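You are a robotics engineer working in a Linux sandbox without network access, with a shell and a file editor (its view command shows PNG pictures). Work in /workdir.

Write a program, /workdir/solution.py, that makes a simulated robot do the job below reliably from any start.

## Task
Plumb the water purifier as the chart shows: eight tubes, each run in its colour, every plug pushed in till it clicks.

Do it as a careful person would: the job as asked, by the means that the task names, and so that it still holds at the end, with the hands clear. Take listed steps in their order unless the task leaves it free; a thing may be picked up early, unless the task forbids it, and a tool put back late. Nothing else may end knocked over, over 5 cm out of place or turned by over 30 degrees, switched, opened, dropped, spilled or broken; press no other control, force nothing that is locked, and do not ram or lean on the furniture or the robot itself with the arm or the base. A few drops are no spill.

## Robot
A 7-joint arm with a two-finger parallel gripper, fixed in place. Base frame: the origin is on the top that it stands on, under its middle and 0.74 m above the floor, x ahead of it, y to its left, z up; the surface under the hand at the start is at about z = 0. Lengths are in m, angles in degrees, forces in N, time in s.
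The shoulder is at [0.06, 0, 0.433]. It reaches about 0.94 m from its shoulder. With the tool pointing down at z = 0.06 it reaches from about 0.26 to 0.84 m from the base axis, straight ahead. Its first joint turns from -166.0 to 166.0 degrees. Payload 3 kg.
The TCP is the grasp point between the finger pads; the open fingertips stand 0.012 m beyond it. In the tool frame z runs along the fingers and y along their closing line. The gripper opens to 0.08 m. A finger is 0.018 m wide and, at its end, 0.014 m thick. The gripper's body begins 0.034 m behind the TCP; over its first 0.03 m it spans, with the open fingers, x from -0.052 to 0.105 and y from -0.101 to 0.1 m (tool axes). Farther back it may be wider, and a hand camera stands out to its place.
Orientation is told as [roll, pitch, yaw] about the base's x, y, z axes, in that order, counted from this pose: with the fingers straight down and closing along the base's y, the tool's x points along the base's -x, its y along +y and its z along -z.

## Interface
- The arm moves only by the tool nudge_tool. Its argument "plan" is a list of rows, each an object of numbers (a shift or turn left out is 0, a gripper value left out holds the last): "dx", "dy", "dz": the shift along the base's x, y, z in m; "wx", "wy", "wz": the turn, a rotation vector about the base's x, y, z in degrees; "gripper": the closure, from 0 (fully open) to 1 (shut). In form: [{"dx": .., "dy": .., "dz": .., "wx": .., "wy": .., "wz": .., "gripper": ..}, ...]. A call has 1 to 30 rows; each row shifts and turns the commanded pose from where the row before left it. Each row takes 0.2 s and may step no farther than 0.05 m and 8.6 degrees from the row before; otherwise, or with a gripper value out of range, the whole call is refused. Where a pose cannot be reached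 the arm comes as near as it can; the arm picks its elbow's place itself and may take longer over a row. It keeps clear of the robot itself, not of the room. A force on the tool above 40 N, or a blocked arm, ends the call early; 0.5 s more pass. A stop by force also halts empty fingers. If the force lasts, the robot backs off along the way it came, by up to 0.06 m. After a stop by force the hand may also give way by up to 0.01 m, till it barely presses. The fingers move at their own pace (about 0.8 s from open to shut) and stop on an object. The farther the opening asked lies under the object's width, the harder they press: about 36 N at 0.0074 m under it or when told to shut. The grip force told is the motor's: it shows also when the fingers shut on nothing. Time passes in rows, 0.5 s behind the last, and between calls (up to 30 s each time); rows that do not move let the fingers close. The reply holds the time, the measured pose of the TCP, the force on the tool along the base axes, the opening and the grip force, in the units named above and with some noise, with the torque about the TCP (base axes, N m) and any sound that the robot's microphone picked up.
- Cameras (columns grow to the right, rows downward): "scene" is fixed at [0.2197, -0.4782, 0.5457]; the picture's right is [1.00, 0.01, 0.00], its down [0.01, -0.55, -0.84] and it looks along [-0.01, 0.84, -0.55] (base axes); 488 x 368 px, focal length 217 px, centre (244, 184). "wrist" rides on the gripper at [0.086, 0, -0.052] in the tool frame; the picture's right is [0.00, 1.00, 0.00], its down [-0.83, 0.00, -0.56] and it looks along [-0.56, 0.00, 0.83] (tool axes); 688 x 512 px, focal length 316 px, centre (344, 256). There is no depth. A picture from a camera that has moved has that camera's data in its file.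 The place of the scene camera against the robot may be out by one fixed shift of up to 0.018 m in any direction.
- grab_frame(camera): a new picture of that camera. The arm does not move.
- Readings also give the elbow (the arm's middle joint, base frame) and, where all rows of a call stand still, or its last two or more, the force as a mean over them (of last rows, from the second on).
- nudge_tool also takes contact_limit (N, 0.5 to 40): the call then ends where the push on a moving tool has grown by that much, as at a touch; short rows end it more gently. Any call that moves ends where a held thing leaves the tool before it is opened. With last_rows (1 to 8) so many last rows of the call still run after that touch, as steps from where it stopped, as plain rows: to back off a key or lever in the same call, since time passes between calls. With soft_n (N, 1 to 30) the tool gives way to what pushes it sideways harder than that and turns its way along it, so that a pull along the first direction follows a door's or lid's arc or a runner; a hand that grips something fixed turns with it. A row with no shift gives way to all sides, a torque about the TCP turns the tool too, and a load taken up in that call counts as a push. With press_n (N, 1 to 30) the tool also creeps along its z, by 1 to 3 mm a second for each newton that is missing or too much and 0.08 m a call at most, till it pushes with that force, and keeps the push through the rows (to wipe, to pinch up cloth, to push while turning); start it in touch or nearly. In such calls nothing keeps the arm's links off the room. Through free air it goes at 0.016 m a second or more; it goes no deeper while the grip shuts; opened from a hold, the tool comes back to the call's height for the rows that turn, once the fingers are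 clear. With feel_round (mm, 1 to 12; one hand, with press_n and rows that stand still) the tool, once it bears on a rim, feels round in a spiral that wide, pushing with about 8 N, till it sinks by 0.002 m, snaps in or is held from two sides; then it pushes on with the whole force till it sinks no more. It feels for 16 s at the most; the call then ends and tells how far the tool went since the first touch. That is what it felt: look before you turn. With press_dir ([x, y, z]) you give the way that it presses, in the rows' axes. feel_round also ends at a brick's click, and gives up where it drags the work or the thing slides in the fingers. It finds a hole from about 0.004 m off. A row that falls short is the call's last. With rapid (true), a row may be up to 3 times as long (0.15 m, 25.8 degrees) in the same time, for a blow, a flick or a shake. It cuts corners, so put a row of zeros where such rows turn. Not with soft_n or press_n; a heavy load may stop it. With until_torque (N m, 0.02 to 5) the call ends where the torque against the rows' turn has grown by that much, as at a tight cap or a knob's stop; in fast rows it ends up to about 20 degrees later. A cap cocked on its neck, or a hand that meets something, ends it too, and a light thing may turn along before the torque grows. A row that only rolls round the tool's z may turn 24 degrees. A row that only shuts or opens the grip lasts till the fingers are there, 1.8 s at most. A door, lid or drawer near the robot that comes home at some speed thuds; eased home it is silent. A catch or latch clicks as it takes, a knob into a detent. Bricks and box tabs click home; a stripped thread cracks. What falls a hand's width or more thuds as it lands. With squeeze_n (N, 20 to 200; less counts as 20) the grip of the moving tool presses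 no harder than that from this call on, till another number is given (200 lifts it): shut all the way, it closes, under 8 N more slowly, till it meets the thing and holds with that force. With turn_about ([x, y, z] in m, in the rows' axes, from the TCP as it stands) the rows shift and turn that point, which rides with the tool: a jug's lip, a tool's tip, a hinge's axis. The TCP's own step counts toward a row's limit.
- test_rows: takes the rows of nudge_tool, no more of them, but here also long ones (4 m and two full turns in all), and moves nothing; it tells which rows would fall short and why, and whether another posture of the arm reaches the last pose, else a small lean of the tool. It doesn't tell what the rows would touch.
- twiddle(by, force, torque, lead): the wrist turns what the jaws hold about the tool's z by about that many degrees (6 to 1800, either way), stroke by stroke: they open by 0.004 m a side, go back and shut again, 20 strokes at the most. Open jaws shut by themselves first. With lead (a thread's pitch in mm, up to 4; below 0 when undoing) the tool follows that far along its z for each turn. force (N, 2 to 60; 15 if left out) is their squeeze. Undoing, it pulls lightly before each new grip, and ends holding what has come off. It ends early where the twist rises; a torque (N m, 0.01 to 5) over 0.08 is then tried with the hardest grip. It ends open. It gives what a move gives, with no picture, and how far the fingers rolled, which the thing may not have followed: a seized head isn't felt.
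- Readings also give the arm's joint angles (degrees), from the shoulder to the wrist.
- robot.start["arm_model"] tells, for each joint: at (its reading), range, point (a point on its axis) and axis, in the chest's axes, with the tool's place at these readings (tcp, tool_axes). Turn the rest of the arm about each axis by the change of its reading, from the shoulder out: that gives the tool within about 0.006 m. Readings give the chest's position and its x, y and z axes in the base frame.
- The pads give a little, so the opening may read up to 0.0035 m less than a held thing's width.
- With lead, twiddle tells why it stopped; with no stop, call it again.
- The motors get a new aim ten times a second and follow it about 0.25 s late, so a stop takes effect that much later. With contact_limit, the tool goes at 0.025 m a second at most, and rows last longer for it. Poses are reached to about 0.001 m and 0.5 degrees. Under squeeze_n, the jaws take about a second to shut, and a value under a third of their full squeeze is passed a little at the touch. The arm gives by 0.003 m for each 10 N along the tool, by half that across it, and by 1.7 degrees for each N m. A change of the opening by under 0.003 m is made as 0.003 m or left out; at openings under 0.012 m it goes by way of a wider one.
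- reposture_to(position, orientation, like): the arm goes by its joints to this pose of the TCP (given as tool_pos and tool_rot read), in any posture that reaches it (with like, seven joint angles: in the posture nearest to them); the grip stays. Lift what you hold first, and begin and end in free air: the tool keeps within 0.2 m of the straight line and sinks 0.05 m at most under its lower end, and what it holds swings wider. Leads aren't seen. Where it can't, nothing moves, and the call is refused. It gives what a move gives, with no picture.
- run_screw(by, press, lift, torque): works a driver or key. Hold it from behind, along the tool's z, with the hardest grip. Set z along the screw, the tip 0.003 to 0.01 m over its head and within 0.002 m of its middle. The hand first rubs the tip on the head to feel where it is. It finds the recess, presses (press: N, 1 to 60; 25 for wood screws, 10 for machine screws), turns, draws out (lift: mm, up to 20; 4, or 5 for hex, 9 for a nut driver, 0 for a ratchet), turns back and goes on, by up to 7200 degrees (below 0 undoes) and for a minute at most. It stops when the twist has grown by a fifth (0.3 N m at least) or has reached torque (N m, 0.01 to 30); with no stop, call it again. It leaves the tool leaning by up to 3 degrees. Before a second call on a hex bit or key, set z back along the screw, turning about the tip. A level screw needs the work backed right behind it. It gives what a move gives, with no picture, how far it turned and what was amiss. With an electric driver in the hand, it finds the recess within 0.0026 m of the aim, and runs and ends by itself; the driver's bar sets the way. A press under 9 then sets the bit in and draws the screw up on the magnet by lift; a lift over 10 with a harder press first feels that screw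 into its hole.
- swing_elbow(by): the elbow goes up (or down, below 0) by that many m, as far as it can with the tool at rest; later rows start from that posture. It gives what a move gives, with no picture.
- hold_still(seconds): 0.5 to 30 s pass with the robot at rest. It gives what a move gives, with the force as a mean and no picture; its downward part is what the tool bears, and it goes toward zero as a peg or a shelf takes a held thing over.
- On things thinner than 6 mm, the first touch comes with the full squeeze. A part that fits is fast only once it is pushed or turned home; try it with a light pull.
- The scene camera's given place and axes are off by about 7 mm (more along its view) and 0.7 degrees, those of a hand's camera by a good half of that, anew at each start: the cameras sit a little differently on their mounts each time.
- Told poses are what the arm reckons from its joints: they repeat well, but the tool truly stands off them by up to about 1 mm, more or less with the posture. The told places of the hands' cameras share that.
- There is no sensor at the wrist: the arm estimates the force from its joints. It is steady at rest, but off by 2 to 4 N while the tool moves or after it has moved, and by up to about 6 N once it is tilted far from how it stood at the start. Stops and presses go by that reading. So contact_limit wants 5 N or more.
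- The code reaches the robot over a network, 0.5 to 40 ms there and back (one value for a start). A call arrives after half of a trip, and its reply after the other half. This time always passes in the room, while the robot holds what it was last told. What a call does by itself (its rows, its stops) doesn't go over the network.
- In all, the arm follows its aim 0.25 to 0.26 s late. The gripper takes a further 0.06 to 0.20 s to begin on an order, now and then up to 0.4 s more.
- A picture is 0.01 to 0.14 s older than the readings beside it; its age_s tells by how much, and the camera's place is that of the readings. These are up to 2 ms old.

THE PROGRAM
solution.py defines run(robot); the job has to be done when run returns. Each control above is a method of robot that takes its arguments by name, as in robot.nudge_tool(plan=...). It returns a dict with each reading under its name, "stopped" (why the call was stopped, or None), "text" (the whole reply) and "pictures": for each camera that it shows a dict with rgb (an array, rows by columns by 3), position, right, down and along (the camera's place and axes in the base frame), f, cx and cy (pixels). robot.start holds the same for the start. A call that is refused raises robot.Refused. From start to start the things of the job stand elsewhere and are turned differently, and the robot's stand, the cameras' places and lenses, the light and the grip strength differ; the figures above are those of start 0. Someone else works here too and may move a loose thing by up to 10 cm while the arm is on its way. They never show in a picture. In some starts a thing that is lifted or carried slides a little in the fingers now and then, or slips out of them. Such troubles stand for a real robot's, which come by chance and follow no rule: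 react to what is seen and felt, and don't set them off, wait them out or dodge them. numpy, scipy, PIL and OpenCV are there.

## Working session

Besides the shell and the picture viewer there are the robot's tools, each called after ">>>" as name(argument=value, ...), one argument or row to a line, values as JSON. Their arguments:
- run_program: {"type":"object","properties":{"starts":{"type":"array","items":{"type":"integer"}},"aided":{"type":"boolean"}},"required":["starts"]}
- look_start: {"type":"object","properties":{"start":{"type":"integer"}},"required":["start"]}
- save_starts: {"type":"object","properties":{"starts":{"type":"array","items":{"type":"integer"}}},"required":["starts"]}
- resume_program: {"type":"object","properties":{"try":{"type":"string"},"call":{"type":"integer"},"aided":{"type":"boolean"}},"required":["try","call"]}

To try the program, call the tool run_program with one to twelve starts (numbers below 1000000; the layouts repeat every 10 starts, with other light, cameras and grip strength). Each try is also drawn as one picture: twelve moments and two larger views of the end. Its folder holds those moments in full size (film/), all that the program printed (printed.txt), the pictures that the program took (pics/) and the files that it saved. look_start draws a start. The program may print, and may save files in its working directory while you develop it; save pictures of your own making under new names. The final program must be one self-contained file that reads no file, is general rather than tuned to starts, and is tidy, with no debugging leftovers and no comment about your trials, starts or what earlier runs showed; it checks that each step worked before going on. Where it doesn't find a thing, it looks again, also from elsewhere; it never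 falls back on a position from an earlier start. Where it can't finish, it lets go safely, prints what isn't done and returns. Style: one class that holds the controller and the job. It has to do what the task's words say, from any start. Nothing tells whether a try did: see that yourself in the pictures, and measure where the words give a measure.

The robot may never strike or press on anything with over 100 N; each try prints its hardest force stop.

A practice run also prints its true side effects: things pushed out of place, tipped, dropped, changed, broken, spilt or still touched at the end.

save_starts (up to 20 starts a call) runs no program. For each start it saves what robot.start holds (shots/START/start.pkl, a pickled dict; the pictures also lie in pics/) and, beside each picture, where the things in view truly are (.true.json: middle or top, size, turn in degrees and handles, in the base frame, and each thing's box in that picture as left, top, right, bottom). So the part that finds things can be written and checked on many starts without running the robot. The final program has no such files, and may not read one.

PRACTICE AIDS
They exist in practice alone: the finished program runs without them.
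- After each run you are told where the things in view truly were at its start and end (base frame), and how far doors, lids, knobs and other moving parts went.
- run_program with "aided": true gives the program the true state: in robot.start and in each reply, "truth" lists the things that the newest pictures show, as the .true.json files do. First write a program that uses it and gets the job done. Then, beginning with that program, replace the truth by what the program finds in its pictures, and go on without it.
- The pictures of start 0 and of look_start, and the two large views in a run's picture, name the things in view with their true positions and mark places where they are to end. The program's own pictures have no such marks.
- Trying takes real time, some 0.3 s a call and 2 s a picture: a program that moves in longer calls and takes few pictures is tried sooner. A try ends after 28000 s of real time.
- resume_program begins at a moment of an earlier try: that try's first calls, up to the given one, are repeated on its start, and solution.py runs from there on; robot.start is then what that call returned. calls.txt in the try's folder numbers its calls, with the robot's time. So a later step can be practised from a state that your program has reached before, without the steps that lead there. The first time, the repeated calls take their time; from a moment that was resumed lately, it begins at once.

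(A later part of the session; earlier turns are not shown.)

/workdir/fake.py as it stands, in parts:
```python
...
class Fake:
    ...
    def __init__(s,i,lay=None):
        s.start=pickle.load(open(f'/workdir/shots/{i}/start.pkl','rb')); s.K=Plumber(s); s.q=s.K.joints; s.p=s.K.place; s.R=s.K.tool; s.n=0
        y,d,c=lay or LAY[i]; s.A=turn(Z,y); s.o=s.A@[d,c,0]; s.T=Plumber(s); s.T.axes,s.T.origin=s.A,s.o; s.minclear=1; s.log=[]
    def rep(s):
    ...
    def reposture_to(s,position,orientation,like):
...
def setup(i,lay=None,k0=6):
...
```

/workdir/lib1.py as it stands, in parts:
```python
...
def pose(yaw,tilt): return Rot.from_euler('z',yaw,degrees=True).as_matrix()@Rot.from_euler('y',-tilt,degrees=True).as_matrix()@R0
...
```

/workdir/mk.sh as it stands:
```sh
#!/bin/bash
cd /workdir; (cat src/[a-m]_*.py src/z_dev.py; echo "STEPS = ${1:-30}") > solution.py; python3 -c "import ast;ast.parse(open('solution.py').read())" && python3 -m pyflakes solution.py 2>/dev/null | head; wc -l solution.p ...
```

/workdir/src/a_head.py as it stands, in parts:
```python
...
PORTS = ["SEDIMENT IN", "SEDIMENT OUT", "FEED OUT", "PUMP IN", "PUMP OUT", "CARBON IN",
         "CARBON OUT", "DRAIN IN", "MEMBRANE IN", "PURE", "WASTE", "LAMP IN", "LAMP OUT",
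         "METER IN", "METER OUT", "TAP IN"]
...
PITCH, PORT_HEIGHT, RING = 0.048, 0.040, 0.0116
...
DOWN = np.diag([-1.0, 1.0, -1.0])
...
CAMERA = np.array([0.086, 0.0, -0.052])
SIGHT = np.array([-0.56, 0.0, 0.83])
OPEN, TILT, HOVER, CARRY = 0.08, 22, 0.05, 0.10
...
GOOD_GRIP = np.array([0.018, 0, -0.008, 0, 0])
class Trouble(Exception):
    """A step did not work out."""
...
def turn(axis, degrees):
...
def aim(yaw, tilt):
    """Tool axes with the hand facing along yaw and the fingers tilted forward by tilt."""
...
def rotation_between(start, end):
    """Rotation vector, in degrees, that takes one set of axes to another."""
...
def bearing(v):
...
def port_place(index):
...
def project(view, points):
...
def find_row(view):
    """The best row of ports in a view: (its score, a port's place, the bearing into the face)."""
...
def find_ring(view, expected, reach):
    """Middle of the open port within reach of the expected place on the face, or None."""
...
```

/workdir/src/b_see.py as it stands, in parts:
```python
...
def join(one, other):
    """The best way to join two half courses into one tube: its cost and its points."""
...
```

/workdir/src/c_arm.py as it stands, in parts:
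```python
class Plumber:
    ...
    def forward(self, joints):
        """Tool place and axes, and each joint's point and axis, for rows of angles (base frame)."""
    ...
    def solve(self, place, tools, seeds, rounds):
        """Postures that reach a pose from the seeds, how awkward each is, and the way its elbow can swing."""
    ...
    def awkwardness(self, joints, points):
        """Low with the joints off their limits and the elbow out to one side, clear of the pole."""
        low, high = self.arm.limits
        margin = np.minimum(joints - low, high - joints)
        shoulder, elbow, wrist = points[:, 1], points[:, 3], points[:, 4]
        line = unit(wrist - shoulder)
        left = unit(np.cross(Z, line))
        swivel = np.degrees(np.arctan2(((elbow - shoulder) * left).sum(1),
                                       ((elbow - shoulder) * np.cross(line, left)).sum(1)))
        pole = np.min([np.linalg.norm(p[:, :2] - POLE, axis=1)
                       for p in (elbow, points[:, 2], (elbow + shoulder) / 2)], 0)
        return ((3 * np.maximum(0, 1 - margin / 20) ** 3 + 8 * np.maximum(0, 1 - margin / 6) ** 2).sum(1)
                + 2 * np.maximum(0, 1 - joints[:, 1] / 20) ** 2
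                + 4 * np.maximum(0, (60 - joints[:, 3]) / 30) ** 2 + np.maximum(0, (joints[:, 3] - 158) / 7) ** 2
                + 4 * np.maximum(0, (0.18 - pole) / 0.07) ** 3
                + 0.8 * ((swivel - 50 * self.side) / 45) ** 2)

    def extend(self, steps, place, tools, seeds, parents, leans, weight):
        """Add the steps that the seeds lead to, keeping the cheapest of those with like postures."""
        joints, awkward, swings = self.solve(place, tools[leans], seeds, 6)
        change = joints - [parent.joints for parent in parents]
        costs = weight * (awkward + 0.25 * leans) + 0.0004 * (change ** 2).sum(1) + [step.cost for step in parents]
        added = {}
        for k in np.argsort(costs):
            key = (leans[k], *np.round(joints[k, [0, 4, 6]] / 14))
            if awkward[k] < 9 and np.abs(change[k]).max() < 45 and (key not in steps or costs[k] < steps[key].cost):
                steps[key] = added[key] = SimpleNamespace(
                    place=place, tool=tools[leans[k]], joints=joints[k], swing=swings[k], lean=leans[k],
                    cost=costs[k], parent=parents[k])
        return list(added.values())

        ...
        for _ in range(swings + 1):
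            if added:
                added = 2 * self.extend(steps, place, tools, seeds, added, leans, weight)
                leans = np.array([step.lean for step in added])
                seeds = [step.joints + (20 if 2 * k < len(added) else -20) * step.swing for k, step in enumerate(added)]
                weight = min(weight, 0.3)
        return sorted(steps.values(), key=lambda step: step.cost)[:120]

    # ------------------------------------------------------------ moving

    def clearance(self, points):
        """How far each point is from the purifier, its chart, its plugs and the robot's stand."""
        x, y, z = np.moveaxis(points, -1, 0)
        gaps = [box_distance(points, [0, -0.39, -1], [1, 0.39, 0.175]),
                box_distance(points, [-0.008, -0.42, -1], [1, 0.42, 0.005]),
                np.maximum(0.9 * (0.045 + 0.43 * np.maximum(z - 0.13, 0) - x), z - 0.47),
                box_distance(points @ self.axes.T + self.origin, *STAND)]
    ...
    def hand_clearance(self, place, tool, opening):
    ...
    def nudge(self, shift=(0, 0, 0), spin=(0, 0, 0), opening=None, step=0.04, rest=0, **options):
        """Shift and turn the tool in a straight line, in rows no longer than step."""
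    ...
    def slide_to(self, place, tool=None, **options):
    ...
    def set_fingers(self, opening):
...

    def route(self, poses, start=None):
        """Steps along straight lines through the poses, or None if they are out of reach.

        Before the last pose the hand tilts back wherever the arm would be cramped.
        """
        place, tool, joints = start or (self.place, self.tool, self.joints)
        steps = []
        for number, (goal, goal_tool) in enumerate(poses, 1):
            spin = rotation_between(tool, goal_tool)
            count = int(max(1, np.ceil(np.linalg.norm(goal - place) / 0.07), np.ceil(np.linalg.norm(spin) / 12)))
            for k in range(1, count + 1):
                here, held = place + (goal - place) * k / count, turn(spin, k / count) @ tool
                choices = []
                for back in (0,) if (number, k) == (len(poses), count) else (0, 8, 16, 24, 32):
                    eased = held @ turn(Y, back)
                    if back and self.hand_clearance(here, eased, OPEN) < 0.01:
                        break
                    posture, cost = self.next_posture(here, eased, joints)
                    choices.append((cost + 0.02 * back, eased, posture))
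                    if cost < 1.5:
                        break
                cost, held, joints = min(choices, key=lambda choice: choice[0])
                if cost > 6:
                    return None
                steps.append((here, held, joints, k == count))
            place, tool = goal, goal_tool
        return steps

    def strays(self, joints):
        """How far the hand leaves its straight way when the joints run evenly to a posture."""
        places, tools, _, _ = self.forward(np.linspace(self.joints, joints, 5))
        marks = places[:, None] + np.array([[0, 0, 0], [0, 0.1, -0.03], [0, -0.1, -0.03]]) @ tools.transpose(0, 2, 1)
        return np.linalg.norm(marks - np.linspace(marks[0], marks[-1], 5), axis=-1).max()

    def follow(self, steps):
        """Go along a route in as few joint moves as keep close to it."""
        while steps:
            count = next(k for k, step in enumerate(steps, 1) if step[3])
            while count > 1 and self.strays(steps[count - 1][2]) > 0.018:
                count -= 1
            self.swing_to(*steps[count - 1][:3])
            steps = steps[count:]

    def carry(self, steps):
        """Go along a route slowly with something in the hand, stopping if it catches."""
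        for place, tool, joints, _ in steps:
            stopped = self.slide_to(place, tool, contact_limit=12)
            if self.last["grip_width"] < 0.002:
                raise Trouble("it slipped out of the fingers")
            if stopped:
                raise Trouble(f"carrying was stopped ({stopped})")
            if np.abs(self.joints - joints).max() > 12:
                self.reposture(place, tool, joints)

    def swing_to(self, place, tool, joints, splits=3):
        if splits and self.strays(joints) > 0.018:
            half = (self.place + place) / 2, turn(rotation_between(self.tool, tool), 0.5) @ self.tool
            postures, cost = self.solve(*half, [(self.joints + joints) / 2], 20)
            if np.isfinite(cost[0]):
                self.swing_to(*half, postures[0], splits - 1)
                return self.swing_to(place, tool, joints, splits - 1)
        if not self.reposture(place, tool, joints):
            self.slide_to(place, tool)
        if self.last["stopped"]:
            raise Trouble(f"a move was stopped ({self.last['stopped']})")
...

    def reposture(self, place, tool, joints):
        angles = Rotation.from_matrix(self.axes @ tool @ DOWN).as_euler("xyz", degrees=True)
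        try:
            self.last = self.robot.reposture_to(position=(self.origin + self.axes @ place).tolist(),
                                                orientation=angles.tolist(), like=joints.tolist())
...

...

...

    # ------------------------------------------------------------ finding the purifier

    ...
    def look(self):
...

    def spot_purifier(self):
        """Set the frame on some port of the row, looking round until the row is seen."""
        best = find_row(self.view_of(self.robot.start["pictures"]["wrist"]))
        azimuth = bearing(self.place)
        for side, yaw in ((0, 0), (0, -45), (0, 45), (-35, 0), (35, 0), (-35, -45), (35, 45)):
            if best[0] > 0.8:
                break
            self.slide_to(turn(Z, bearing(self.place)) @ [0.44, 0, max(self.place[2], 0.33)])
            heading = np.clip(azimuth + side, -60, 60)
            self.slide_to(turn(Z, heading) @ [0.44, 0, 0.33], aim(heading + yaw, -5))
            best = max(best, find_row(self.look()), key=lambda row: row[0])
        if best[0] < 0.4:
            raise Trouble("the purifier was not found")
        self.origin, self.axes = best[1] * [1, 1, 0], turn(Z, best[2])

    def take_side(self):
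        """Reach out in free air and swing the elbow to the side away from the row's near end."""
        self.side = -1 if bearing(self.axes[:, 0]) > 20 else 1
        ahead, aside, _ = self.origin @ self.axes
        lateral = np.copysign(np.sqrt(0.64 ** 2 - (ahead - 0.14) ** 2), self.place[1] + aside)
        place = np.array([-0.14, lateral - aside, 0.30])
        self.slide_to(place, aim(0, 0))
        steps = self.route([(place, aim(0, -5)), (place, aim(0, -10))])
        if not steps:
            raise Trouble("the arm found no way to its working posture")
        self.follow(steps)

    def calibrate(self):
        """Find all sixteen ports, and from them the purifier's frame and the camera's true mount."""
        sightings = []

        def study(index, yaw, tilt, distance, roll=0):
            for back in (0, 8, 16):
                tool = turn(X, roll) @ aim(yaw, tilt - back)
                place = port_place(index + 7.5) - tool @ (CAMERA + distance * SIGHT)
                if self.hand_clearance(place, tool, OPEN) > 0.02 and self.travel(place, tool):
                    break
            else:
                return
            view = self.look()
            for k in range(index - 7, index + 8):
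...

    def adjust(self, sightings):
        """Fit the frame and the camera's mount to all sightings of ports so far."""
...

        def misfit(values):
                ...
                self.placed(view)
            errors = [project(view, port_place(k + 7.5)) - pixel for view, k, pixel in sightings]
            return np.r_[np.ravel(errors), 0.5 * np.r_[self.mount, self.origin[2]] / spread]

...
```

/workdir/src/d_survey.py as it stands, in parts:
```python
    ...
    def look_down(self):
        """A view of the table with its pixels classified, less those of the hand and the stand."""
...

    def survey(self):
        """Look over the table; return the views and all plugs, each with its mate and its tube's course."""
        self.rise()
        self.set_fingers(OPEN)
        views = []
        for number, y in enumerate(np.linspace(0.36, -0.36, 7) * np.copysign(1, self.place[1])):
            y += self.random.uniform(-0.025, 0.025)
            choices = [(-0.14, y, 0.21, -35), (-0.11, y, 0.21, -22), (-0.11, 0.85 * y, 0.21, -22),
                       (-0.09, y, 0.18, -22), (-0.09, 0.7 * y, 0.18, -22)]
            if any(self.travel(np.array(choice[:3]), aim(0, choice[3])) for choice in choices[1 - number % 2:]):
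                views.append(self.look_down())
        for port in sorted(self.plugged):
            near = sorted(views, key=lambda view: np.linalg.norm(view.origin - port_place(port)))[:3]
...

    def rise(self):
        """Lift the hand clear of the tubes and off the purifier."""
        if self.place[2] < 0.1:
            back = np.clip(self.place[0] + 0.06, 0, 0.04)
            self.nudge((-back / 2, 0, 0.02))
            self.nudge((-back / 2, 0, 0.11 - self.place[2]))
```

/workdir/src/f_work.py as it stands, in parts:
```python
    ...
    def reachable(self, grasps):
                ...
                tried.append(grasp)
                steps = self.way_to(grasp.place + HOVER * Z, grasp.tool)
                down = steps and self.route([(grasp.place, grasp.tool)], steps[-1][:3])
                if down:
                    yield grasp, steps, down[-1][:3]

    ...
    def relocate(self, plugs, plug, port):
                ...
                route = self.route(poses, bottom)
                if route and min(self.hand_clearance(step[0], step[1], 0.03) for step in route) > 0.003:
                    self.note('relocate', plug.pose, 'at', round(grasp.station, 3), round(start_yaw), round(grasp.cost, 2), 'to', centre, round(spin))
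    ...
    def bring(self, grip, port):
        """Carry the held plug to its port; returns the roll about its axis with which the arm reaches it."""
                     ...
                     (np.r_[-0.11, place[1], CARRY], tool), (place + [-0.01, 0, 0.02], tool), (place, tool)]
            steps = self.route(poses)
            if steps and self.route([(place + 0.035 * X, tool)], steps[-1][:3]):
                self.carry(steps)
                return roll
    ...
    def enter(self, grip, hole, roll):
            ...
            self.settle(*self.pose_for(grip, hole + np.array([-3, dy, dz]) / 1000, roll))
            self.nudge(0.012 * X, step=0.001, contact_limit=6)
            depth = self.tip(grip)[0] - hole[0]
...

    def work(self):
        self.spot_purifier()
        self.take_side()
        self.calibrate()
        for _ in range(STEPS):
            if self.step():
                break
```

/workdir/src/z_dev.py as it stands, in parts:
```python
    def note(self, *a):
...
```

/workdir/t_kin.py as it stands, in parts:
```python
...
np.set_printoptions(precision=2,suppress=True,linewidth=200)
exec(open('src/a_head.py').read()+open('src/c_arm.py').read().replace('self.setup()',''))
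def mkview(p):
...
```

```bash
cd /workdir; python3 - <<'E'
s=open('src/c_arm.py').read()
a=s.index('    def extend(self'); b=s.index('    # ------------------------------------------------------------ moving')
s=s[:a]+'''    def extend(self, steps, place, tools, moves):
        """Add the steps that the moves (step before, lean, swing) lead to, keeping the cheapest of like ones."""
        parents, leans, _ = zip(*moves)
        seeds = [parent.joints + swing * parent.swing for parent, _, swing in moves]
        joints, awkward, swings = self.solve(place, tools[list(leans)], seeds, 6)
        change = joints - [parent.joints for parent in parents]
        costs = 0.3 * awkward + 0.08 * np.array(leans) + 0.0002 * (change ** 2).sum(1) + [step.cost for step in parents]
        added = {}
        for k in np.argsort(costs):
            key = (leans[k], *np.round(joints[k, [0, 4, 6]] / 14))
            if awkward[k] < 9 and np.abs(change[k]).max() < 45 and (key not in steps or costs[k] < steps[key].cost):
                steps[key] = added[key] = SimpleNamespace(
                    place=place, tool=tools[leans[k]], joints=joints[k], swing=swings[k], lean=leans[k],
                    cost=costs[k], awkward=awkward[k], parent=parents[k])
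        return added.values()

    def steps_to(self, place, tools, before, swings):
        """The ways to reach a place from the steps before, with any of the tools and so many elbow swings."""
        steps = {}
        moves = [(step, lean, 0) for step in before for lean in range(len(tools)) if abs(lean - step.lean) <= 1]
        for _ in range(swings + 1):
            if moves:
                added = self.extend(steps, place, np.array(tools), moves)
                moves = [(step, step.lean, swing) for step in added for swing in (-20, 20)]
        return sorted(steps.values(), key=lambda step: step.cost + step.awkward)[:100]

'''+s[b:]
a=s.index('    def route(self'); b=s.index('    def strays(self')
s=s[:a]+'''    def route(self, poses, start=None, plain=0):
        """The least awkward steps along straight lines through the poses, or None if they are out of reach.

        In free air the elbow may swing and the hand may lean back, but not on the last `plain` lines.
        """
        start = start or SimpleNamespace(place=self.place, tool=self.tool, joints=self.joints, swing=0, lean=0, cost=0)
        ends, place, tool, swings = [start], start.place, start.tool, 10
        for line, (goal, goal_tool) in enumerate(poses, 1):
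            spin = rotation_between(tool, goal_tool)
            count = int(max(1, np.ceil(np.linalg.norm(goal - place) / 0.06), np.ceil(np.linalg.norm(spin) / 12)))
            for k in range(1, count + 1):
                here, tools = place + (goal - place) * k / count, [turn(spin, k / count) @ tool]
                free = line <= len(poses) - plain and here[2] > 0.05 and self.hand_clearance(here, tools[0], OPEN) > 0.015
                for back in (12, 24) if free and (line, k) != (len(poses) - plain, count) else ():
                    if self.hand_clearance(here, tools[0] @ turn(Y, back), OPEN) < 0.015:
                        break
                    tools.append(tools[0] @ turn(Y, back))
                ends = self.steps_to(here, tools, ends, swings * free)
                swings = 2 if free else swings
                if not ends:
                    return None
                for step in ends:
                    step.line = line
            place, tool = goal, goal_tool
        steps = [min(ends, key=lambda step: step.cost + 2 * step.awkward)]
        while steps[0].parent is not start:
            steps.insert(0, steps[0].parent)
        return steps

'''+s[b:]
s=s.replace("def extend(self, steps, place, tools, moves):","def extend(self, steps, place, tools, moves, line):").replace("parent=parents[k])","parent=parents[k], line=line)")
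s=s.replace("def steps_to(self, place, tools, before, swings):","def steps_to(self, place, tools, before, swings, line):").replace("np.array(tools), moves)","np.array(tools), moves, line)")
s=s.replace("ends, swings * free)","ends, swings * free, line)").replace("""                for step in ends:
                    step.line = line
""","")
a=s.index('    def follow(self'); b=s.index('    def reposture(self')
s=s[:a]+'''    def follow(self, steps):
        """Go along a route in as few joint moves as keep close to it."""
        while steps:
            count = sum(step.line == steps[0].line for step in steps)
            while count > 1 and self.strays(steps[count - 1].joints) > 0.018:
                count -= 1
            while not self.reposture(steps[count - 1]):
                if count == 1:
                    self.slide_to(steps[0].place, steps[0].tool)
                    break
                count //= 2
            if self.last["stopped"]:
                raise Trouble(f"a move was stopped ({self.last['stopped']})")
            if np.linalg.norm(self.place - steps[count - 1].place) > 0.015:
                raise Trouble("a move fell short")
            steps = steps[count:]

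    def carry(self, steps):
        """Go along a route slowly with something in the hand, stopping if it catches."""
        for step in steps:
            if step.place is step.parent.place:
                self.reposture(step)
            else:
                self.slide_to(step.place, step.tool, contact_limit=12)
            if self.last["grip_width"] < 0.002:
                raise Trouble("it slipped out of the fingers")
            if self.last["stopped"]:
                raise Trouble(f"carrying was stopped ({self.last['stopped']})")

'''+s[b:]
a=s.index('    def reposture(self'); b=s.index('    # ------------------------------------------------------------ finding the pur')
s=s[:a]+'''    def reposture(self, step):
        angles = Rotation.from_matrix(self.axes @ step.tool @ DOWN).as_euler("xyz", degrees=True)
        try:
            self.last = self.robot.reposture_to(position=(self.origin + self.axes @ step.place).tolist(),
                                                orientation=angles.tolist(), like=step.joints.tolist())
        except self.robot.Refused:
            return False
        return True

    def way_to(self, place, tool, then=()):
        """A route that keeps above the tubes and off the purifier, comes down on a pose and goes plainly on."""
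        def above(point, held):
            point = np.array([point[0], point[1], max(point[2], 0.12)])
            while self.hand_clearance(point, held, OPEN) < 0.025 and point[0] > -0.16:
                point[0] -= 0.01
            return point

        poses = [(above(self.place, self.tool), self.tool), (above(place, tool), tool)]
        poses = [pose for pose, end in zip(poses, (self.place, place)) if np.linalg.norm(pose[0] - end) > 0.005]
        poses.append((place, tool))
        steps = self.route(poses + list(then), plain=len(then)) or []
        way = [step for step in steps if step.line <= len(poses)]
        if way and min(self.hand_clearance(step.place, step.tool, OPEN / 2) for step in way) > 0.003:
            return way, steps[-1]
        return None, None

    def travel(self, place, tool):
        """Go to a pose; False, with nothing moved, if there is no way there."""
        way, _ = self.way_to(place, tool)
        self.follow(way)
        return bool(way)

'''+s[b:]
open('src/c_arm.py','w').write(s)
s=open('src/f_work.py').read()
s=s.replace('''                steps = self.way_to(grasp.place + HOVER * Z, grasp.tool)
                down = steps and self.route([(grasp.place, grasp.tool)], steps[-1][:3])
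                if down:
                    yield grasp, steps, down[-1][:3]''','''                steps, bottom = self.way_to(grasp.place + HOVER * Z, grasp.tool, [(grasp.place, grasp.tool)])
                if steps:
                    yield grasp, steps, bottom''')
s=s.replace("self.hand_clearance(step[0], step[1], 0.03)","self.hand_clearance(step.place, step.tool, 0.03)")
s=s.replace('''            steps = self.route(poses)
            if steps and self.route([(place + 0.035 * X, tool)], steps[-1][:3]):
                self.carry(steps)''','''            steps = self.route(poses + [(place + 0.035 * X, tool)], plain=2)
            if steps:
                self.carry(steps[:-1])''')
open('src/f_work.py','w').write(s)
E
cat > t9.py <<'E'
from fake import *
import sys
rng=np.random.default_rng(0)
class F2(Fake):
    def rep(s):
        r=Fake.rep(s); r['grip_width']=.013; s.J4=max(getattr(s,'J4',0),s.q[3]); return r
import fake; fake.Fake=F2
for i,lay in [(i,None) for i in map(int,sys.argv[1:])]:
    F,P=setup(i,lay,6); t=time.time(); L=[]; lk=P.look; P.look=lambda:(L.append(F.q[3]),lk())[1]
    P.spot_purifier(); P.take_side(); P.calibrate(); print('LAY',i,'cal',np.round(L),F.n,round(time.time()-t,1))
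    for port in rng.permutation(16):
        t=time.time(); n=F.n; P.rise(); out=[]
        for number, y in enumerate(np.linspace(0.36, -0.36, 7) * np.copysign(1, P.place[1])):
            choices = [(-0.14, y, 0.21, -35), (-0.11, y, 0.21, -22), (-0.11, 0.85 * y, 0.21, -22),(-0.09, y, 0.18, -22), (-0.09, 0.7 * y, 0.18, -22)]
            k=next((k for k,c in enumerate(choices) if k>=1-number%2 and P.travel(np.array(c[:3]),aim(0,c[3]))),-1); out.append(f'{k}:{F.q[3]:.0f}')
        n1=F.n; t1=time.time()
        p=np.r_[rng.uniform(-.2,-.06),np.clip(port_place(port)[1]+rng.uniform(-.15,.15),-.38,.38),.015]; yaw=rng.uniform(-70,70); R=aim(yaw,22)
        way,b=P.way_to(p+HOVER*Z,R,[(p,R)]); res='nopick'
        if way:
            P.follow(way); P.slide_to(p); F.J4=0
            try: res=P.bring(GOOD_GRIP,port); P.nudge(.03*X)
            except Trouble as e: res=e
        print(port,' '.join(out),n1-n,'%.1fs'%(t1-t),p[:2].round(2),round(yaw),res,F.n-n1,'%.1fs'%(time.time()-t1),F.q.round(),'J4max %.0f clear %.3f'%(F.J4,F.minclear)); F.minclear=1
E
timeout 550 python3 t9.py 1 9
```

```text
LAY 1 cal [140. 109. 156. 103. 169. 141. 118.] 20 0.7
2 1:73 0:101 1:128 0:143 1:160 0:165 1:165 10 0.4s [-0.2   0.33] -45 0 16 0.3s [104.  69. -39.  99.  41.  22.  49.] J4max 108 clear -0.005
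11 1:73 0:102 1:128 0:143 1:160 0:165 1:165 11 0.4s [-0.08 -0.16] -28 0 14 0.2s [105.  62. -44. 146. 143.  28. -64.] J4max 160 clear -0.005
3 1:165 0:159 1:159 0:143 1:128 0:102 1:74 12 0.4s [-0.14  0.07] -53 0 17 0.3s [101.  62. -35. 109.  38.  14.  46.] J4max 142 clear -0.005
10 1:73 0:101 1:128 0:143 1:160 0:165 1:164 14 0.4s [-0.11 -0.08] 16 0 14 0.2s [106.  60. -43. 141. 139.  22. -58.] J4max 152 clear -0.005
0 1:164 0:160 1:160 0:143 1:128 0:102 1:73 13 0.4s [-0.15  0.38] 67 0 18 0.4s [ 99.  80. -43.  73.  36.  36.  59.] J4max 94 clear -0.005
4 1:73 0:102 1:127 0:143 1:159 0:160 1:165 11 0.3s [-0.1   0.21] 26 0 16 0.3s [101.  59. -33. 117.  48.   9.  36.] J4max 127 clear -0.005
7 1:74 0:102 1:128 0:143 1:160 0:165 1:164 12 0.4s [-0.15 -0.09] 31 nopick 0 0.0s [102.  76. -89. 164.  68.  87. -59.] J4max 165 clear -0.005
5 1:164 0:160 1:160 0:143 1:127 0:102 1:73 7 0.3s [-0.13  0.06] -2 0 11 0.2s [ 87.  50. -28. 128.  -3.  -3.  73.] J4max 150 clear -0.005
14 1:74 0:102 1:128 0:142 1:160 0:165 1:165 12 0.4s [-0.08 -0.18] -20 0 14 0.2s [ 79.  58. -45. 154. 150.  40. -98.] J4max 167 clear -0.005
12 1:166 0:160 1:159 0:143 1:128 0:102 1:73 11 0.3s [-0.12 -0.27] 13 nopick 0 0.2s [101.  65. -56.  73.  69.  86.  39.] J4max 167 clear -0.005
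6 1:73 0:102 1:128 0:143 1:160 0:165 1:164 7 0.3s [-0.15  0.04] 55 0 17 0.3s [ 77.  54. -13. 107. 140. -16. -71.] J4max 142 clear -0.005
9 -1:115 -1:115 -1:115 -1:115 -1:115 -1:115 -1:115 2 0.9s [-0.17 -0.04] -58 0 17 0.3s [ 99.  55. -37. 134. 137.  12. -60.] J4max 146 clear -0.005
13 1:165 0:160 1:159 0:143 1:128 0:102 1:73 12 0.4s [-0.08 -0.18] -36 0 18 0.4s [ 94.  63. -46. 153. 149.  39. -82.] J4max 167 clear -0.005
8 1:165 0:159 1:159 0:143 1:128 0:102 1:74 12 0.4s [-0.08 -0.16] -23 0 16 0.3s [105.  58. -38. 131. 122.  11. -39.] J4max 151 clear -0.005
1 1:165 0:159 1:160 0:143 1:128 0:102 1:74 14 0.4s [-0.18  0.3 ] 41 0 14 0.3s [102.  73. -41.  87.  37.  29.  54.] J4max 115 clear -0.005
15 1:73 0:102 1:128 0:143 1:160 0:165 1:165 11 0.4s [-0.17 -0.38] -13 nopick 0 0.0s [102.  64. -91. 165.  62.  76. -55.] J4max 165 clear -0.005
LAY 9 cal [165. 142. 164. 140. 166. 142. 143.] 22 0.8
1 1:121 0:137 1:155 0:163 1:166 0:160 1:153 8 0.3s [-0.19  0.35] 60 0 19 0.4s [ 73.  57.  -7.  97. 140. -23. -74.] J4max 125 clear -0.005
3 -1:106 -1:106 -1:106 -1:106 -1:106 -1:106 -1:106 2 1.2s [-0.14  0.35] 0 0 15 0.2s [108.  60. -38. 128. 110.  11. -23.] J4max 134 clear -0.005
13 1:121 0:137 1:156 0:163 1:165 0:159 1:153 11 0.4s [-0.14 -0.23] 69 nopick 0 0.1s [ 54.  50. -83. 153.  47.  55. -75.] J4max 165 clear -0.005
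5 1:153 0:159 1:166 0:158 1:156 0:137 1:121 8 0.3s [-0.07  0.11] 36 nopick 0 0.1s [109.  35. -53. 121.  53.  64.  23.] J4max 166 clear 0.061
8 1:121 0:137 1:156 0:163 1:166 0:159 1:153 7 0.3s [-0.13 -0.02] 40 nopick 0 0.1s [ 54.  49. -83. 153.  47.  55. -74.] J4max 166 clear 0.073
14 1:153 0:160 1:165 0:158 1:156 0:137 1:121 8 0.3s [-0.14 -0.24] 30 nopick 0 0.1s [109.  35. -53. 121.  53.  64.  23.] J4max 166 clear 0.073
6 1:121 0:137 1:155 0:163 1:165 0:159 1:153 7 0.3s [-0.07 -0.04] 32 0 16 0.2s [101.  57. -41. 141. 143.  20. -66.] J4max 164 clear -0.005
7 1:121 0:138 1:155 0:163 1:165 0:159 1:154 11 0.4s [-0.07  0.16] -68 nopick 0 0.1s [ 53.  42. -83. 154.  39.  50. -69.] J4max 165 clear -0.005
4 1:154 0:160 1:165 0:162 1:156 0:137 1:121 7 0.3s [-0.08  0.31] 64 nopick 0 0.1s [110.  36. -54. 121.  54.  65.  23.] J4max 165 clear 0.073
15 1:121 0:137 1:155 0:163 1:165 0:159 1:154 7 0.3s [-0.18 -0.22] 55 nopick 0 0.1s [ 53.  42. -83. 154.  40.  50. -69.] J4max 165 clear 0.074
10 1:154 0:159 1:165 0:162 1:156 0:137 1:121 7 0.3s [-0.08 -0.13] -37 0 16 0.3s [  77.   58.  -45.  154.  150.   41. -100.] J4max 168 clear -0.005
11 1:154 0:159 1:166 0:158 1:156 0:137 1:121 13 0.4s [-0.09 -0.04] -33 0 16 0.3s [  62.   54.  -44.  153.  148.   42. -113.] J4max 167 clear -0.005
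2 1:153 0:160 1:165 0:163 1:156 0:137 1:120 11 0.4s [-0.12  0.25] 60 0 17 0.4s [ 78.  53. -14. 109. 138. -15. -69.] J4max 140 clear -0.005
0 -1:117 -1:117 -1:117 -1:117 -1:117 -1:117 3:150 8 1.4s [-0.19  0.38] 16 0 14 0.4s [ 92.  54. -28. 121.  16.   3.  60.] J4max 134 clear -0.005
9 1:121 0:138 1:156 0:163 1:166 0:160 1:152 11 0.4s [-0.2  -0.01] -68 nopick 0 0.1s [ 55.  60. -83. 152.  55.  62. -80.] J4max 166 clear -0.005
12 1:152 0:160 1:165 0:163 1:156 0:137 1:120 7 0.3s [-0.09 -0.21] 60 nopick 0 0.2s [111.  36. -55. 120.  54.  65.  22.] J4max 166 clear 0.073
```

```bash
cd /workdir; python3 - <<'E'
s=open('src/c_arm.py').read()
s=s.replace("+ 2 * np.maximum(0, 1 - joints[:, 1] / 20) ** 2\n","+ 2 * np.maximum(0, 1 - joints[:, 1] / 20) ** 2 + 2 * np.maximum(0, 1 - joints[:, 5] / 10) ** 2\n")
open('src/c_arm.py','w').write(s)
s=open('t9.py').read()
s=s.replace("print(port,","(res!=0 or any(o[0]=='-' for o in out) or F.minclear<-.006 or F.q[5]<5) and print(port,").replace("yaw=rng.uniform(-70,70)","yaw=rng.uniform(-40,40)").replace("rng.uniform(-.2,-.06)","rng.uniform(-.2,-.085)").replace("rng.permutation(16)","np.r_[rng.permutation(16),rng.permutation(16)]")
open('t9.py','w').write(s)
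E
timeout 550 python3 t9.py 1 9 0 2 3 5
```

```text
LAY 1 cal [140. 109. 156. 103. 169. 132. 118.] 23 1.0
10 1:73 0:102 1:128 0:143 1:160 0:165 1:164 11 0.4s [-0.18 -0.05] 2 nopick 0 0.0s [102.  75. -89. 164.  68.  86. -59.] J4max 165 clear -0.005
14 1:73 0:102 1:128 0:143 1:160 0:165 1:165 11 0.4s [-0.13 -0.38] 27 nopick 0 0.0s [102.  66. -90. 165.  63.  78. -56.] J4max 165 clear -0.005
13 1:165 0:159 1:160 0:143 1:128 0:102 1:74 14 0.4s [-0.19 -0.29] -24 nopick 0 0.2s [ 98.  62. -50.  74.  63.  82.  40.] J4max 166 clear -0.005
8 1:74 0:102 1:128 0:143 1:160 0:165 1:164 8 0.3s [-0.19  0.  ] -16 nopick 0 0.0s [102.  79. -88. 164.  70.  90. -60.] J4max 166 clear 0.074
15 1:73 0:101 1:128 0:143 1:160 0:165 1:169 12 0.4s [-0.16 -0.38] 10 nopick 0 0.0s [ 110.   31. -107.  169.   36.   51.  -35.] J4max 169 clear -0.005
11 1:73 0:101 1:128 0:143 1:160 0:165 1:165 12 0.4s [-0.14 -0.19] 10 nopick 0 0.0s [102.  68. -90. 165.  64.  80. -57.] J4max 165 clear -0.005
12 1:74 0:102 1:128 0:143 1:160 0:165 1:164 12 0.4s [-0.11 -0.24] 19 nopick 0 0.1s [102.  79. -88. 164.  70.  90. -60.] J4max 165 clear -0.005
13 1:165 0:159 1:160 0:143 1:128 0:102 1:74 13 0.4s [-0.17 -0.17] 34 nopick 0 0.2s [ 98.  62. -49.  74.  63.  82.  40.] J4max 165 clear -0.005
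9 1:74 0:102 1:128 0:142 1:160 0:165 1:165 12 0.4s [-0.13 -0.21] 18 nopick 0 0.0s [102.  68. -90. 165.  64.  80. -57.] J4max 165 clear -0.005
LAY 9 cal [165. 142. 164. 140. 166. 142. 143.] 22 0.9
8 1:121 0:137 1:155 0:163 1:166 0:160 1:153 8 0.3s [-0.14  0.  ] 28 nopick 0 0.0s [ 54.  49. -83. 153.  46.  54. -74.] J4max 166 clear 0.026
10 1:153 0:160 1:165 0:158 2:158 0:138 1:121 7 0.3s [-0.18 -0.15] 33 nopick 0 0.1s [109.  34. -52. 121.  52.  64.  23.] J4max 166 clear 0.073
11 1:121 0:138 1:156 0:163 1:166 0:159 1:153 7 0.3s [-0.2  -0.07] -7 nopick 0 0.0s [ 54.  49. -83. 153.  47.  55. -74.] J4max 166 clear 0.073
13 1:153 0:159 1:166 0:158 1:156 0:137 1:121 12 0.4s [-0.12 -0.13] -30 the port is out of reach 6 0.2s [112.  78. -30. 159. 160.  41. -35.] J4max 0 clear -0.005
0 -1:173 -1:173 -1:173 -1:173 -1:173 -1:173 -1:173 2 0.1s [-0.1   0.23] -10 nopick 0 0.0s [120.  62. -45. 173. 146.  38. -34.] J4max 173 clear 0.018
9 -1:173 -1:173 -1:173 -1:173 -1:173 -1:173 -1:173 0 0.1s [-0.15 -0.08] 38 nopick 0 0.0s [120.  62. -45. 173. 146.  38. -34.] J4max 173 clear 1.000
1 -1:173 -1:173 -1:173 -1:173 -1:173 -1:173 -1:173 0 0.1s [-0.11  0.25] -18 nopick 0 0.0s [120.  62. -45. 173. 146.  38. -34.] J4max 173 clear 1.000
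7 -1:173 -1:173 -1:173 -1:173 -1:173 -1:173 -1:173 0 0.1s [-0.1   0.14] 1 nopick 0 0.0s [120.  62. -45. 173. 146.  38. -34.] J4max 173 clear 1.000
12 -1:173 -1:173 -1:173 -1:173 -1:173 -1:173 -1:173 0 0.1s [-0.16 -0.07] -15 nopick 0 0.0s [120.  62. -45. 173. 146.  38. -34.] J4max 173 clear 1.000
5 -1:173 -1:173 -1:173 -1:173 -1:173 -1:173 -1:173 0 0.1s [-0.18  0.23] 25 nopick 0 0.0s [120.  62. -45. 173. 146.  38. -34.] J4max 173 clear 1.000
2 -1:173 -1:173 -1:173 -1:173 -1:173 -1:173 -1:173 0 0.1s [-0.12  0.38] 34 nopick 0 0.0s [120.  62. -45. 173. 146.  38. -34.] J4max 173 clear 1.000
3 -1:173 -1:173 -1:173 -1:173 -1:173 -1:173 -1:173 0 0.1s [-0.11  0.32] -20 nopick 0 0.0s [120.  62. -45. 173. 146.  38. -34.] J4max 173 clear 1.000
14 -1:173 -1:173 -1:173 -1:173 -1:173 -1:173 -1:173 0 0.1s [-0.18 -0.26] 17 nopick 0 0.0s [120.  62. -45. 173. 146.  38. -34.] J4max 173 clear 1.000
6 -1:173 -1:173 -1:173 -1:173 -1:173 -1:173 -1:173 0 0.1s [-0.18  0.04] 33 nopick 0 0.0s [120.  62. -45. 173. 146.  38. -34.] J4max 173 clear 1.000
12 -1:173 -1:173 -1:173 -1:173 -1:173 -1:173 -1:173 0 0.1s [-0.14 -0.19] -24 nopick 0 0.0s [120.  62. -45. 173. 146.  38. -34.] J4max 173 clear 1.000
10 -1:173 -1:173 -1:173 -1:173 -1:173 -1:173 -1:173 0 0.1s [-0.14 -0.11] -33 nopick 0 0.0s [120.  62. -45. 173. 146.  38. -34.] J4max 173 clear 1.000
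14 -1:173 -1:173 -1:173 -1:173 -1:173 -1:173 -1:173 0 0.1s [-0.09 -0.29] -39 nopick 0 0.0s [120.  62. -45. 173. 146.  38. -34.] J4max 173 clear 1.000
1 -1:173 -1:173 -1:173 -1:173 -1:173 -1:173 -1:173 0 0.1s [-0.11  0.38] 7 nopick 0 0.0s [120.  62. -45. 173. 146.  38. -34.] J4max 173 clear 1.000
7 -1:173 -1:173 -1:173 -1:173 -1:173 -1:173 -1:173 0 0.1s [-0.16 -0.07] 14 nopick 0 0.0s [120.  62. -45. 173. 146.  38. -34.] J4max 173 clear 1.000
8 -1:173 -1:173 -1:173 -1:173 -1:173 -1:173 -1:173 0 0.1s [-0.18 -0.  ] 8 nopick 0 0.0s [120.  62. -45. 173. 146.  38. -34.] J4max 173 clear 1.000
6 -1:173 -1:173 -1:173 -1:173 -1:173 -1:173 -1:173 0 0.1s [-0.09 -0.06] 0 nopick 0 0.0s [120.  62. -45. 173. 146.  38. -34.] J4max 173 clear 1.000
13 -1:173 -1:173 -1:173 -1:173 -1:173 -1:173 -1:173 0 0.1s [-0.11 -0.36] -9 nopick 0 0.0s [120.  62. -45. 173. 146.  38. -34.] J4max 173 clear 1.000
0 -1:173 -1:173 -1:173 -1:173 -1:173 -1:173 -1:173 0 0.1s [-0.19  0.38] -33 nopick 0 0.0s [120.  62. -45. 173. 146.  38. -34.] J4max 173 clear 1.000
15 -1:173 -1:173 -1:173 -1:173 -1:173 -1:173 -1:173 0 0.1s [-0.15 -0.25] -2 nopick 0 0.0s [120.  62. -45. 173. 146.  38. -34.] J4max 173 clear 1.000
11 -1:173 -1:173 -1:173 -1:173 -1:173 -1:173 -1:173 0 0.1s [-0.1  -0.09] 33 nopick 0 0.0s [120.  62. -45. 173. 146.  38. -34.] J4max 173 clear 1.000
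5 -1:173 -1:173 -1:173 -1:173 -1:173 -1:173 -1:173 0 0.1s [-0.19 -0.01] -34 nopick 0 0.0s [120.  62. -45. 173. 146.  38. -34.] J4max 173 clear 1.000
9 -1:173 -1:173 -1:173 -1:173 -1:173 -1:173 -1:173 0 0.1s [-0.1  -0.03] 0 nopick 0 0.0s [120.  62. -45. 173. 146.  38. -34.] J4max 173 clear 1.000
2 -1:173 -1:173 -1:173 -1:173 -1:173 -1:173 -1:173 0 0.1s [-0.18  0.32] -15 nopick 0 0.0s [120.  62. -45. 173. 146.  38. -34.] J4max 173 clear 1.000
4 -1:173 -1:173 -1:173 -1:173 -1:173 -1:173 -1:173 0 0.1s [-0.12  0.16] 1 nopick 0 0.0s [120.  62. -45. 173. 146.  38. -34.] J4max 173 clear 1.000
3 -1:173 -1:173 -1:173 -1:173 -1:173 -1:173 -1:173 0 0.1s [-0.11  0.09] 6 nopick 0 0.0s [120.  62. -45. 173. 146.  38. -34.] J4max 173 clear 1.000
LAY 0 cal [126.  93. 144.  85. 160. 133. 121.] 18 0.7
14 1:42 0:87 1:114 0:131 1:149 0:157 1:162 12 0.4s [-0.14 -0.24] 33 nopick 0 0.1s [ 65.  71. -90. 162.  67.  86. -48.] J4max 162 clear -0.005
13 1:162 0:156 1:148 0:130 1:113 0:86 1:41 12 0.3s [-0.19 -0.3 ] -34 nopick 0 0.2s [ 39.  75. -48.  41.  65.  90.  51.] J4max 162 clear -0.005
15 1:41 0:86 1:113 0:130 1:148 0:156 1:162 7 0.3s [-0.15 -0.38] -6 nopick 0 0.0s [ 65.  69. -90. 162.  66.  84. -47.] J4max 162 clear 0.071
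14 1:164 0:156 1:148 0:131 1:114 0:86 1:42 11 0.4s [-0.1  -0.38] 16 nopick 0 0.2s [ 38.  74. -44.  42.  61.  88.  52.] J4max 164 clear -0.005
LAY 2 cal [122.  86. 143.  76. 162. 130. 115.] 18 0.7
15 1:169 0:158 1:148 0:129 1:109 0:79 2:57 12 0.4s [-0.1  -0.26] -9 -8 15 0.4s [ 68.  71. -42. 154. 147.  34. -62.] J4max 168 clear -0.005
1 1:169 0:159 1:148 0:128 1:110 0:79 2:57 11 0.3s [-0.09  0.38] 22 nopick 0 0.1s [ 52.  73. -58.  57.  74.  89.  48.] J4max 171 clear -0.005
0 1:169 0:159 1:148 0:128 1:110 0:79 2:57 11 0.4s [-0.14  0.28] 22 15 14 0.5s [ 41.  88. -31.  45.  16.  33.  80.] J4max 89 clear -0.005
13 2:58 0:80 1:110 0:129 1:149 0:159 1:170 11 0.4s [-0.14 -0.28] -17 nopick 0 0.0s [ 84.  71. -93. 170.  70.  89. -37.] J4max 170 clear -0.005
1 2:57 0:79 1:110 0:129 1:148 0:159 1:169 12 0.6s [-0.14  0.38] -1 nopick 0 0.1s [ 84.  78. -91. 169.  73.  96. -39.] J4max 169 clear -0.005
15 1:170 0:159 1:148 0:129 1:109 0:79 2:57 12 0.4s [-0.12 -0.26] 14 -8 16 0.4s [ 70.  73. -42. 155. 146.  36. -58.] J4max 169 clear -0.005
0 1:169 0:159 1:148 0:128 1:110 0:79 2:57 11 0.3s [-0.13  0.27] -31 15 14 0.4s [ 39.  87. -25.  45.   7.  32.  83.] J4max 73 clear -0.005
LAY 3 cal [140. 113. 154. 108. 165. 132. 122.] 20 0.8
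15 1:83 0:108 1:130 0:144 1:158 0:160 1:160 11 0.4s [-0.14 -0.38] 38 nopick 0 0.1s [ 45.  69. -88. 160.  64.  78. -63.] J4max 160 clear -0.005
14 1:83 0:108 1:130 0:144 1:158 0:160 1:162 12 0.4s [-0.11 -0.31] -25 nopick 0 0.0s [ 45.  56. -90. 162.  56.  68. -58.] J4max 162 clear -0.005
13 1:84 0:107 1:130 0:143 1:157 0:159 1:161 11 0.4s [-0.2  -0.28] 21 nopick 0 0.0s [ 45.  63. -89. 161.  61.  74. -61.] J4max 161 clear -0.005
11 1:161 0:159 1:157 0:143 1:130 0:107 1:83 7 0.3s [-0.13 -0.22] 17 nopick 0 0.2s [ 61.  65. -63.  83.  72.  87.  32.] J4max 161 clear 0.074
12 1:83 0:108 1:130 0:143 1:157 0:160 1:162 11 0.4s [-0.18 -0.24] 1 nopick 0 0.0s [ 45.  56. -90. 162.  56.  68. -58.] J4max 162 clear -0.005
15 1:83 0:108 1:130 0:143 1:157 0:160 1:161 11 0.4s [-0.16 -0.36] 8 nopick 0 0.0s [ 45.  68. -88. 161.  63.  78. -63.] J4max 161 clear -0.005
13 1:84 0:107 1:130 0:143 1:157 0:159 1:161 12 0.4s [-0.19 -0.25] -27 nopick 0 0.0s [ 45.  64. -88. 161.  61.  74. -61.] J4max 161 clear -0.005
12 1:83 0:108 1:131 0:143 1:157 0:160 1:162 12 0.4s [-0.15 -0.3 ] -12 nopick 0 0.0s [ 45.  49. -91. 162.  51.  62. -54.] J4max 162 clear -0.005
14 1:84 0:107 1:130 0:143 1:157 0:159 1:161 12 0.4s [-0.15 -0.35] 9 nopick 0 0.0s [ 45.  64. -88. 161.  61.  75. -62.] J4max 161 clear -0.005
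LAY 5 cal [149. 158. 124. 164. 101. 125. 135.] 17 0.7
2 1:163 0:156 1:149 0:132 1:117 0:91 1:55 11 0.4s [-0.15  0.23] -30 nopick 0 0.2s [-47.  74.  58.  55. -73.  91. -45.] J4max 163 clear -0.005
0 1:55 0:91 1:117 0:133 1:150 0:157 1:163 11 0.4s [-0.15  0.28] 21 nopick 0 0.0s [-61.  64.  90. 163. -63.  79.  49.] J4max 163 clear -0.005
15 1:162 0:156 1:151 0:133 1:117 0:91 1:54 11 0.3s [-0.11 -0.38] 28 nopick 0 0.1s [-48.  75.  60.  54. -76.  92. -45.] J4max 162 clear -0.005
0 1:54 0:91 1:117 0:133 1:150 0:157 1:163 7 0.2s [-0.1   0.23] -39 0 15 0.2s [ -31.   59.   46.  151. -147.   41.   99.] J4max 169 clear -0.007
2 1:55 0:91 1:117 0:133 1:151 0:158 1:162 12 0.4s [-0.15  0.38] -6 nopick 0 0.0s [-61.  72.  89. 162. -67.  86.  52.] J4max 162 clear -0.005
```

```bash
cd /workdir; python3 - <<'E'
s=open('src/c_arm.py').read()
s=s.replace('''            if awkward[k] < 9 and np.abs(change[k]).max() < 45 and (key not in steps or costs[k] < steps[key].cost):
''','''            possible = awkward[k] < max(9, parents[k].awkward + 1) and np.abs(change[k]).max() < 45
            if possible and (key not in steps or costs[k] < steps[key].cost):
''')
s=s.replace('''        start = start or SimpleNamespace(place=self.place, tool=self.tool, joints=self.joints, swing=0, lean=0, cost=0)
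''','''        if not start:
            awkward = self.awkwardness(self.joints[None], self.forward(self.joints[None])[2])[0]
            start = SimpleNamespace(place=self.place, tool=self.tool, joints=self.joints, swing=0, lean=0, cost=0,
                                    awkward=awkward)
''')
s=s.replace('''                free = line <= len(poses) - plain and here[2] > 0.05 and self.hand_clearance(here, tools[0], OPEN) > 0.015
''','''                free = line <= len(poses) - plain and here[2] > 0.04 and self.hand_clearance(here, tools[0], OPEN) > 0.01
''').replace("tools[0] @ turn(Y, back), OPEN) < 0.015","tools[0] @ turn(Y, back), OPEN) < 0.01")
a=s.index('    def spot_purifier(self'); b=s.index('    def adjust(self')
s=s[:a]+'''    def spot_purifier(self):
        """Set the frame on some port of the row, looking round from close to the base until the row is seen."""
        self.origin, self.axes = np.zeros(3), np.eye(3)
        best, side = find_row(self.look()), np.copysign(1, self.place[1])
        for azimuth, yaw in side * np.array([(20, -35), (45, -10), (-20, 35), (-45, 10), (0, 0), (70, 30), (-70, -30)]):
            if best[0] > 0.8:
                break
            self.slide_to(turn(Z, bearing(self.place)) @ [0.37, 0, max(self.place[2], 0.3)])
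            while abs(azimuth - bearing(self.place)) > 35:
                heading = bearing(self.place) + np.copysign(30, azimuth - bearing(self.place))
                if self.slide_to(turn(Z, heading) @ [0.37, 0, 0.3], aim(0, 0)):
                    raise Trouble("the hand was stopped while looking round")
            self.slide_to(turn(Z, azimuth) @ [0.37, 0, 0.3], aim(yaw, 0))
            best = max(best, find_row(self.look()), key=lambda row: row[0])
            self.note('search', azimuth, yaw, best)
        if best[0] < 0.3:
            raise Trouble("the purifier was not found")
        self.origin, self.axes = best[1] * [1, 1, 0], turn(Z, best[2])
        self.side = -1 if best[2] > 20 else 1

    def unfold(self):
        """Reach out in free air and swing the elbow to its working side."""
        ahead, aside, _ = self.origin @ self.axes
        lateral = self.side * np.sqrt(max(0, 0.6 ** 2 - (ahead - 0.14) ** 2))
        place = np.array([-0.14, lateral - aside, 0.28])
        self.slide_to(np.r_[min(self.place[0], -0.07), self.place[1], max(self.place[2], 0.2)], aim(0, -5))
        self.slide_to(place, aim(0, -5))
        self.follow(self.route([(place, aim(0, -10))]))

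    def study(self, index, sightings, yaw, tilt, distance, roll=0):
        """Look at a port, add the ports that show to the sightings and refit; False if the view is out of reach."""
        for back in (0, 8, 16):
            tool = turn(X, roll) @ aim(yaw, tilt - back)
            place = port_place(index) - tool @ (CAMERA + distance * SIGHT)
            if self.hand_clearance(place, tool, OPEN) > 0.02 and self.travel(place, tool):
                view, reach = self.look(), 0.006 if len(sightings) > 25 else 0.012
                for near in index + np.arange(-7, 8):
                    centre = find_ring(view, port_place(near), reach)
                    if centre is not None:
                        sightings.append((view, near, project(view, centre)))
                self.adjust(sightings)
                self.note('study', index, yaw, tilt, back, [k for v, k, _ in sightings if v is view])
                return True
        return False

    def calibrate(self):
        """Find all sixteen ports, and from them the purifier's frame and the camera's true mount."""
        sightings = []
        for index, yaw in ((7.5, 0), (5.5, 15), (9.5, -15), (3.5, 0), (11.5, 0)):
            if len(sightings) < 3:
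                self.study(index, sightings, yaw, 0, 0.25)
        for attempt in range(12):
            seen = sorted(index for _, index, _ in sightings)
            if len(seen) < 3 or seen[-1] - seen[0] >= len(PORTS) - 1:
                break
            end, outward = (seen[0], 1) if attempt % 2 else (seen[-1], -1)
            yaw, distance = self.random.uniform([0, 0.2], [25, 0.26])
            any(self.study(end + outward * inward, sightings, outward * (yaw + 5 * inward), -5, distance)
                for inward in range(5))
        seen = sorted(index for _, index, _ in sightings)
        if not seen or seen[-1] - seen[0] != len(PORTS) - 1:
            raise Trouble("the row of ports was not seen from end to end")
        middle = min(seen[0] + np.arange(3, 13),
                     key=lambda index: abs(np.linalg.norm(self.origin + self.axes @ port_place(index)) - 0.62))
        for pose in ((0, -25, 0.28), (35, 5, 0.22), (-35, 5, 0.22), (0, 25, 0.2, 15), (0, 25, 0.2, -15)):
            self.study(middle, sightings, *pose)
        self.origin = self.origin - self.axes @ (seen[0] * PITCH * Y)

'''+s[b:]
s=s.replace("port_place(k + 7.5)) - pixel for view, k, pixel","port_place(index)) - pixel for view, index, pixel")
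open('src/c_arm.py','w').write(s)
s=open('src/d_survey.py').read()
a=s.index('    def rise(self')
s=s[:a]+'''    def rise(self):
        """Lift the hand clear of the tubes and off the purifier."""
        if self.place[2] < 0.08:
            back = np.clip(self.place[0] + 0.06, 0, 0.04)
            self.nudge((-back / 2, 0, 0.02))
            self.nudge((-back / 2, 0, 0.02))
'''
s=s.replace('''        self.rise()
        self.set_fingers(OPEN)
        views = []
        for number, y in enumerate(np.linspace(0.36, -0.36, 7) * np.copysign(1, self.place[1])):
            y += self.random.uniform(-0.025, 0.025)
            choices = [(-0.14, y, 0.21, -35), (-0.11, y, 0.21, -22), (-0.11, 0.85 * y, 0.21, -22),
                       (-0.09, y, 0.18, -22), (-0.09, 0.7 * y, 0.18, -22)]
            if any(self.travel(np.array(choice[:3]), aim(0, choice[3])) for choice in choices[1 - number % 2:]):
                views.append(self.look_down())
''','''        views = self.sweep()
''')
s=s.replace('''    def survey(self):''','''    def sweep(self):
        """Views of the table from along the whole row."""
        self.rise()
        views = []
        for number, y in enumerate(np.linspace(0.36, -0.36, 7) * np.copysign(1, self.place[1])):
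            y += self.random.uniform(-0.025, 0.025)
            choices = [(-0.14, y, 0.21, -35), (-0.11, y, 0.21, -22), (-0.11, 0.85 * y, 0.21, -22),
                       (-0.09, y, 0.18, -22), (-0.09, 0.7 * y, 0.18, -22)]
            if any(self.travel(np.array(choice[:3]), aim(0, choice[3])) for choice in choices[1 - number % 2:]):
                if self.last["grip_width"] < OPEN - 0.005:
                    self.set_fingers(OPEN)
                views.append(self.look_down())
        if len(views) < 5:
            raise Trouble("the arm found no way along the row")
        return views

    def survey(self):''')
open('src/d_survey.py','w').write(s)
s=open('src/f_work.py').read()
a=s.index('    def work(self')
s=s[:a]+'''    def work(self):
        self.spot_purifier()
        self.unfold()
        self.calibrate()
        self.note('frame', self.origin @ self.axes, bearing(self.axes[:, 0]), self.mount, self.last['t'])
        for _ in range(STEPS):
            try:
                if self.step():
                    break
            except Trouble as trouble:
                self.note('TROUBLE2', trouble)
                self.rise()
                self.unfold()
'''
s=s.replace('''            self.nudge(0.012 * X, step=0.001, contact_limit=6)''','''            self.nudge(0.012 * X, step=0.001, contact_limit=10)''')
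open('src/f_work.py','w').write(s)
s=open('t9.py').read()
s=s.replace("P.take_side()","P.unfold()").replace("(res!=0 or","(res not in (0,'nopick') or").replace("import sys","import sys\nPlumber.note=lambda *a:0")
open('t9.py','w').write(s)
E
timeout 550 python3 t9.py 1 9 0 2 3 5; ./mk.sh 0
```

```text
1369 solution.pyTraceback (most recent call last):
  File "/workdir/t9.py", line 11, in <module>
    P.spot_purifier(); P.unfold(); P.calibrate(); print('LAY',i,'cal',np.round(L),F.n,round(time.time()-t,1))
    ~~~~~~~~~~~~~~~^^
  File "cls", line 284, in spot_purifier
  File "/workdir/t9.py", line 10, in <lambda>
    F,P=setup(i,lay,6); t=time.time(); L=[]; lk=P.look; P.look=lambda:(L.append(F.q[3]),lk())[1]
                                                                                        ~~^^
  File "cls", line 279, in look
  File "/workdir/fake.py", line 23, in grab_frame
    R=s.tR; return {'pictures':{'wrist':dict(rgb=np.zeros((8,8,3),np.uint8),f=316.,cx=344,cy=256,position=s.tp+R@CAMERA,right=R@Y,down=R@unit(np.array([-.83,0,-.56])),along=R@unit(SIGHT))}}
      ^^^^
AttributeError: 'F2' object has no attribute 'tR'. Did you mean: 'R'?
```

```bash
cd /workdir; sed -i "s/s.minclear=1; s.log=\[\]/s.minclear=1; s.log=[]; s.tp,s.tR=s.p,s.R/" fake.py; timeout 550 python3 t9.py 1 9 0 2 3 5
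```

```text
Traceback (most recent call last):
  File "/workdir/t9.py", line 11, in <module>
    P.spot_purifier(); P.unfold(); P.calibrate(); print('LAY',i,'cal',np.round(L),F.n,round(time.time()-t,1))
                                   ~~~~~~~~~~~^^
  File "cls", line 342, in calibrate
dv.Trouble: the row of ports was not seen from end to end
```

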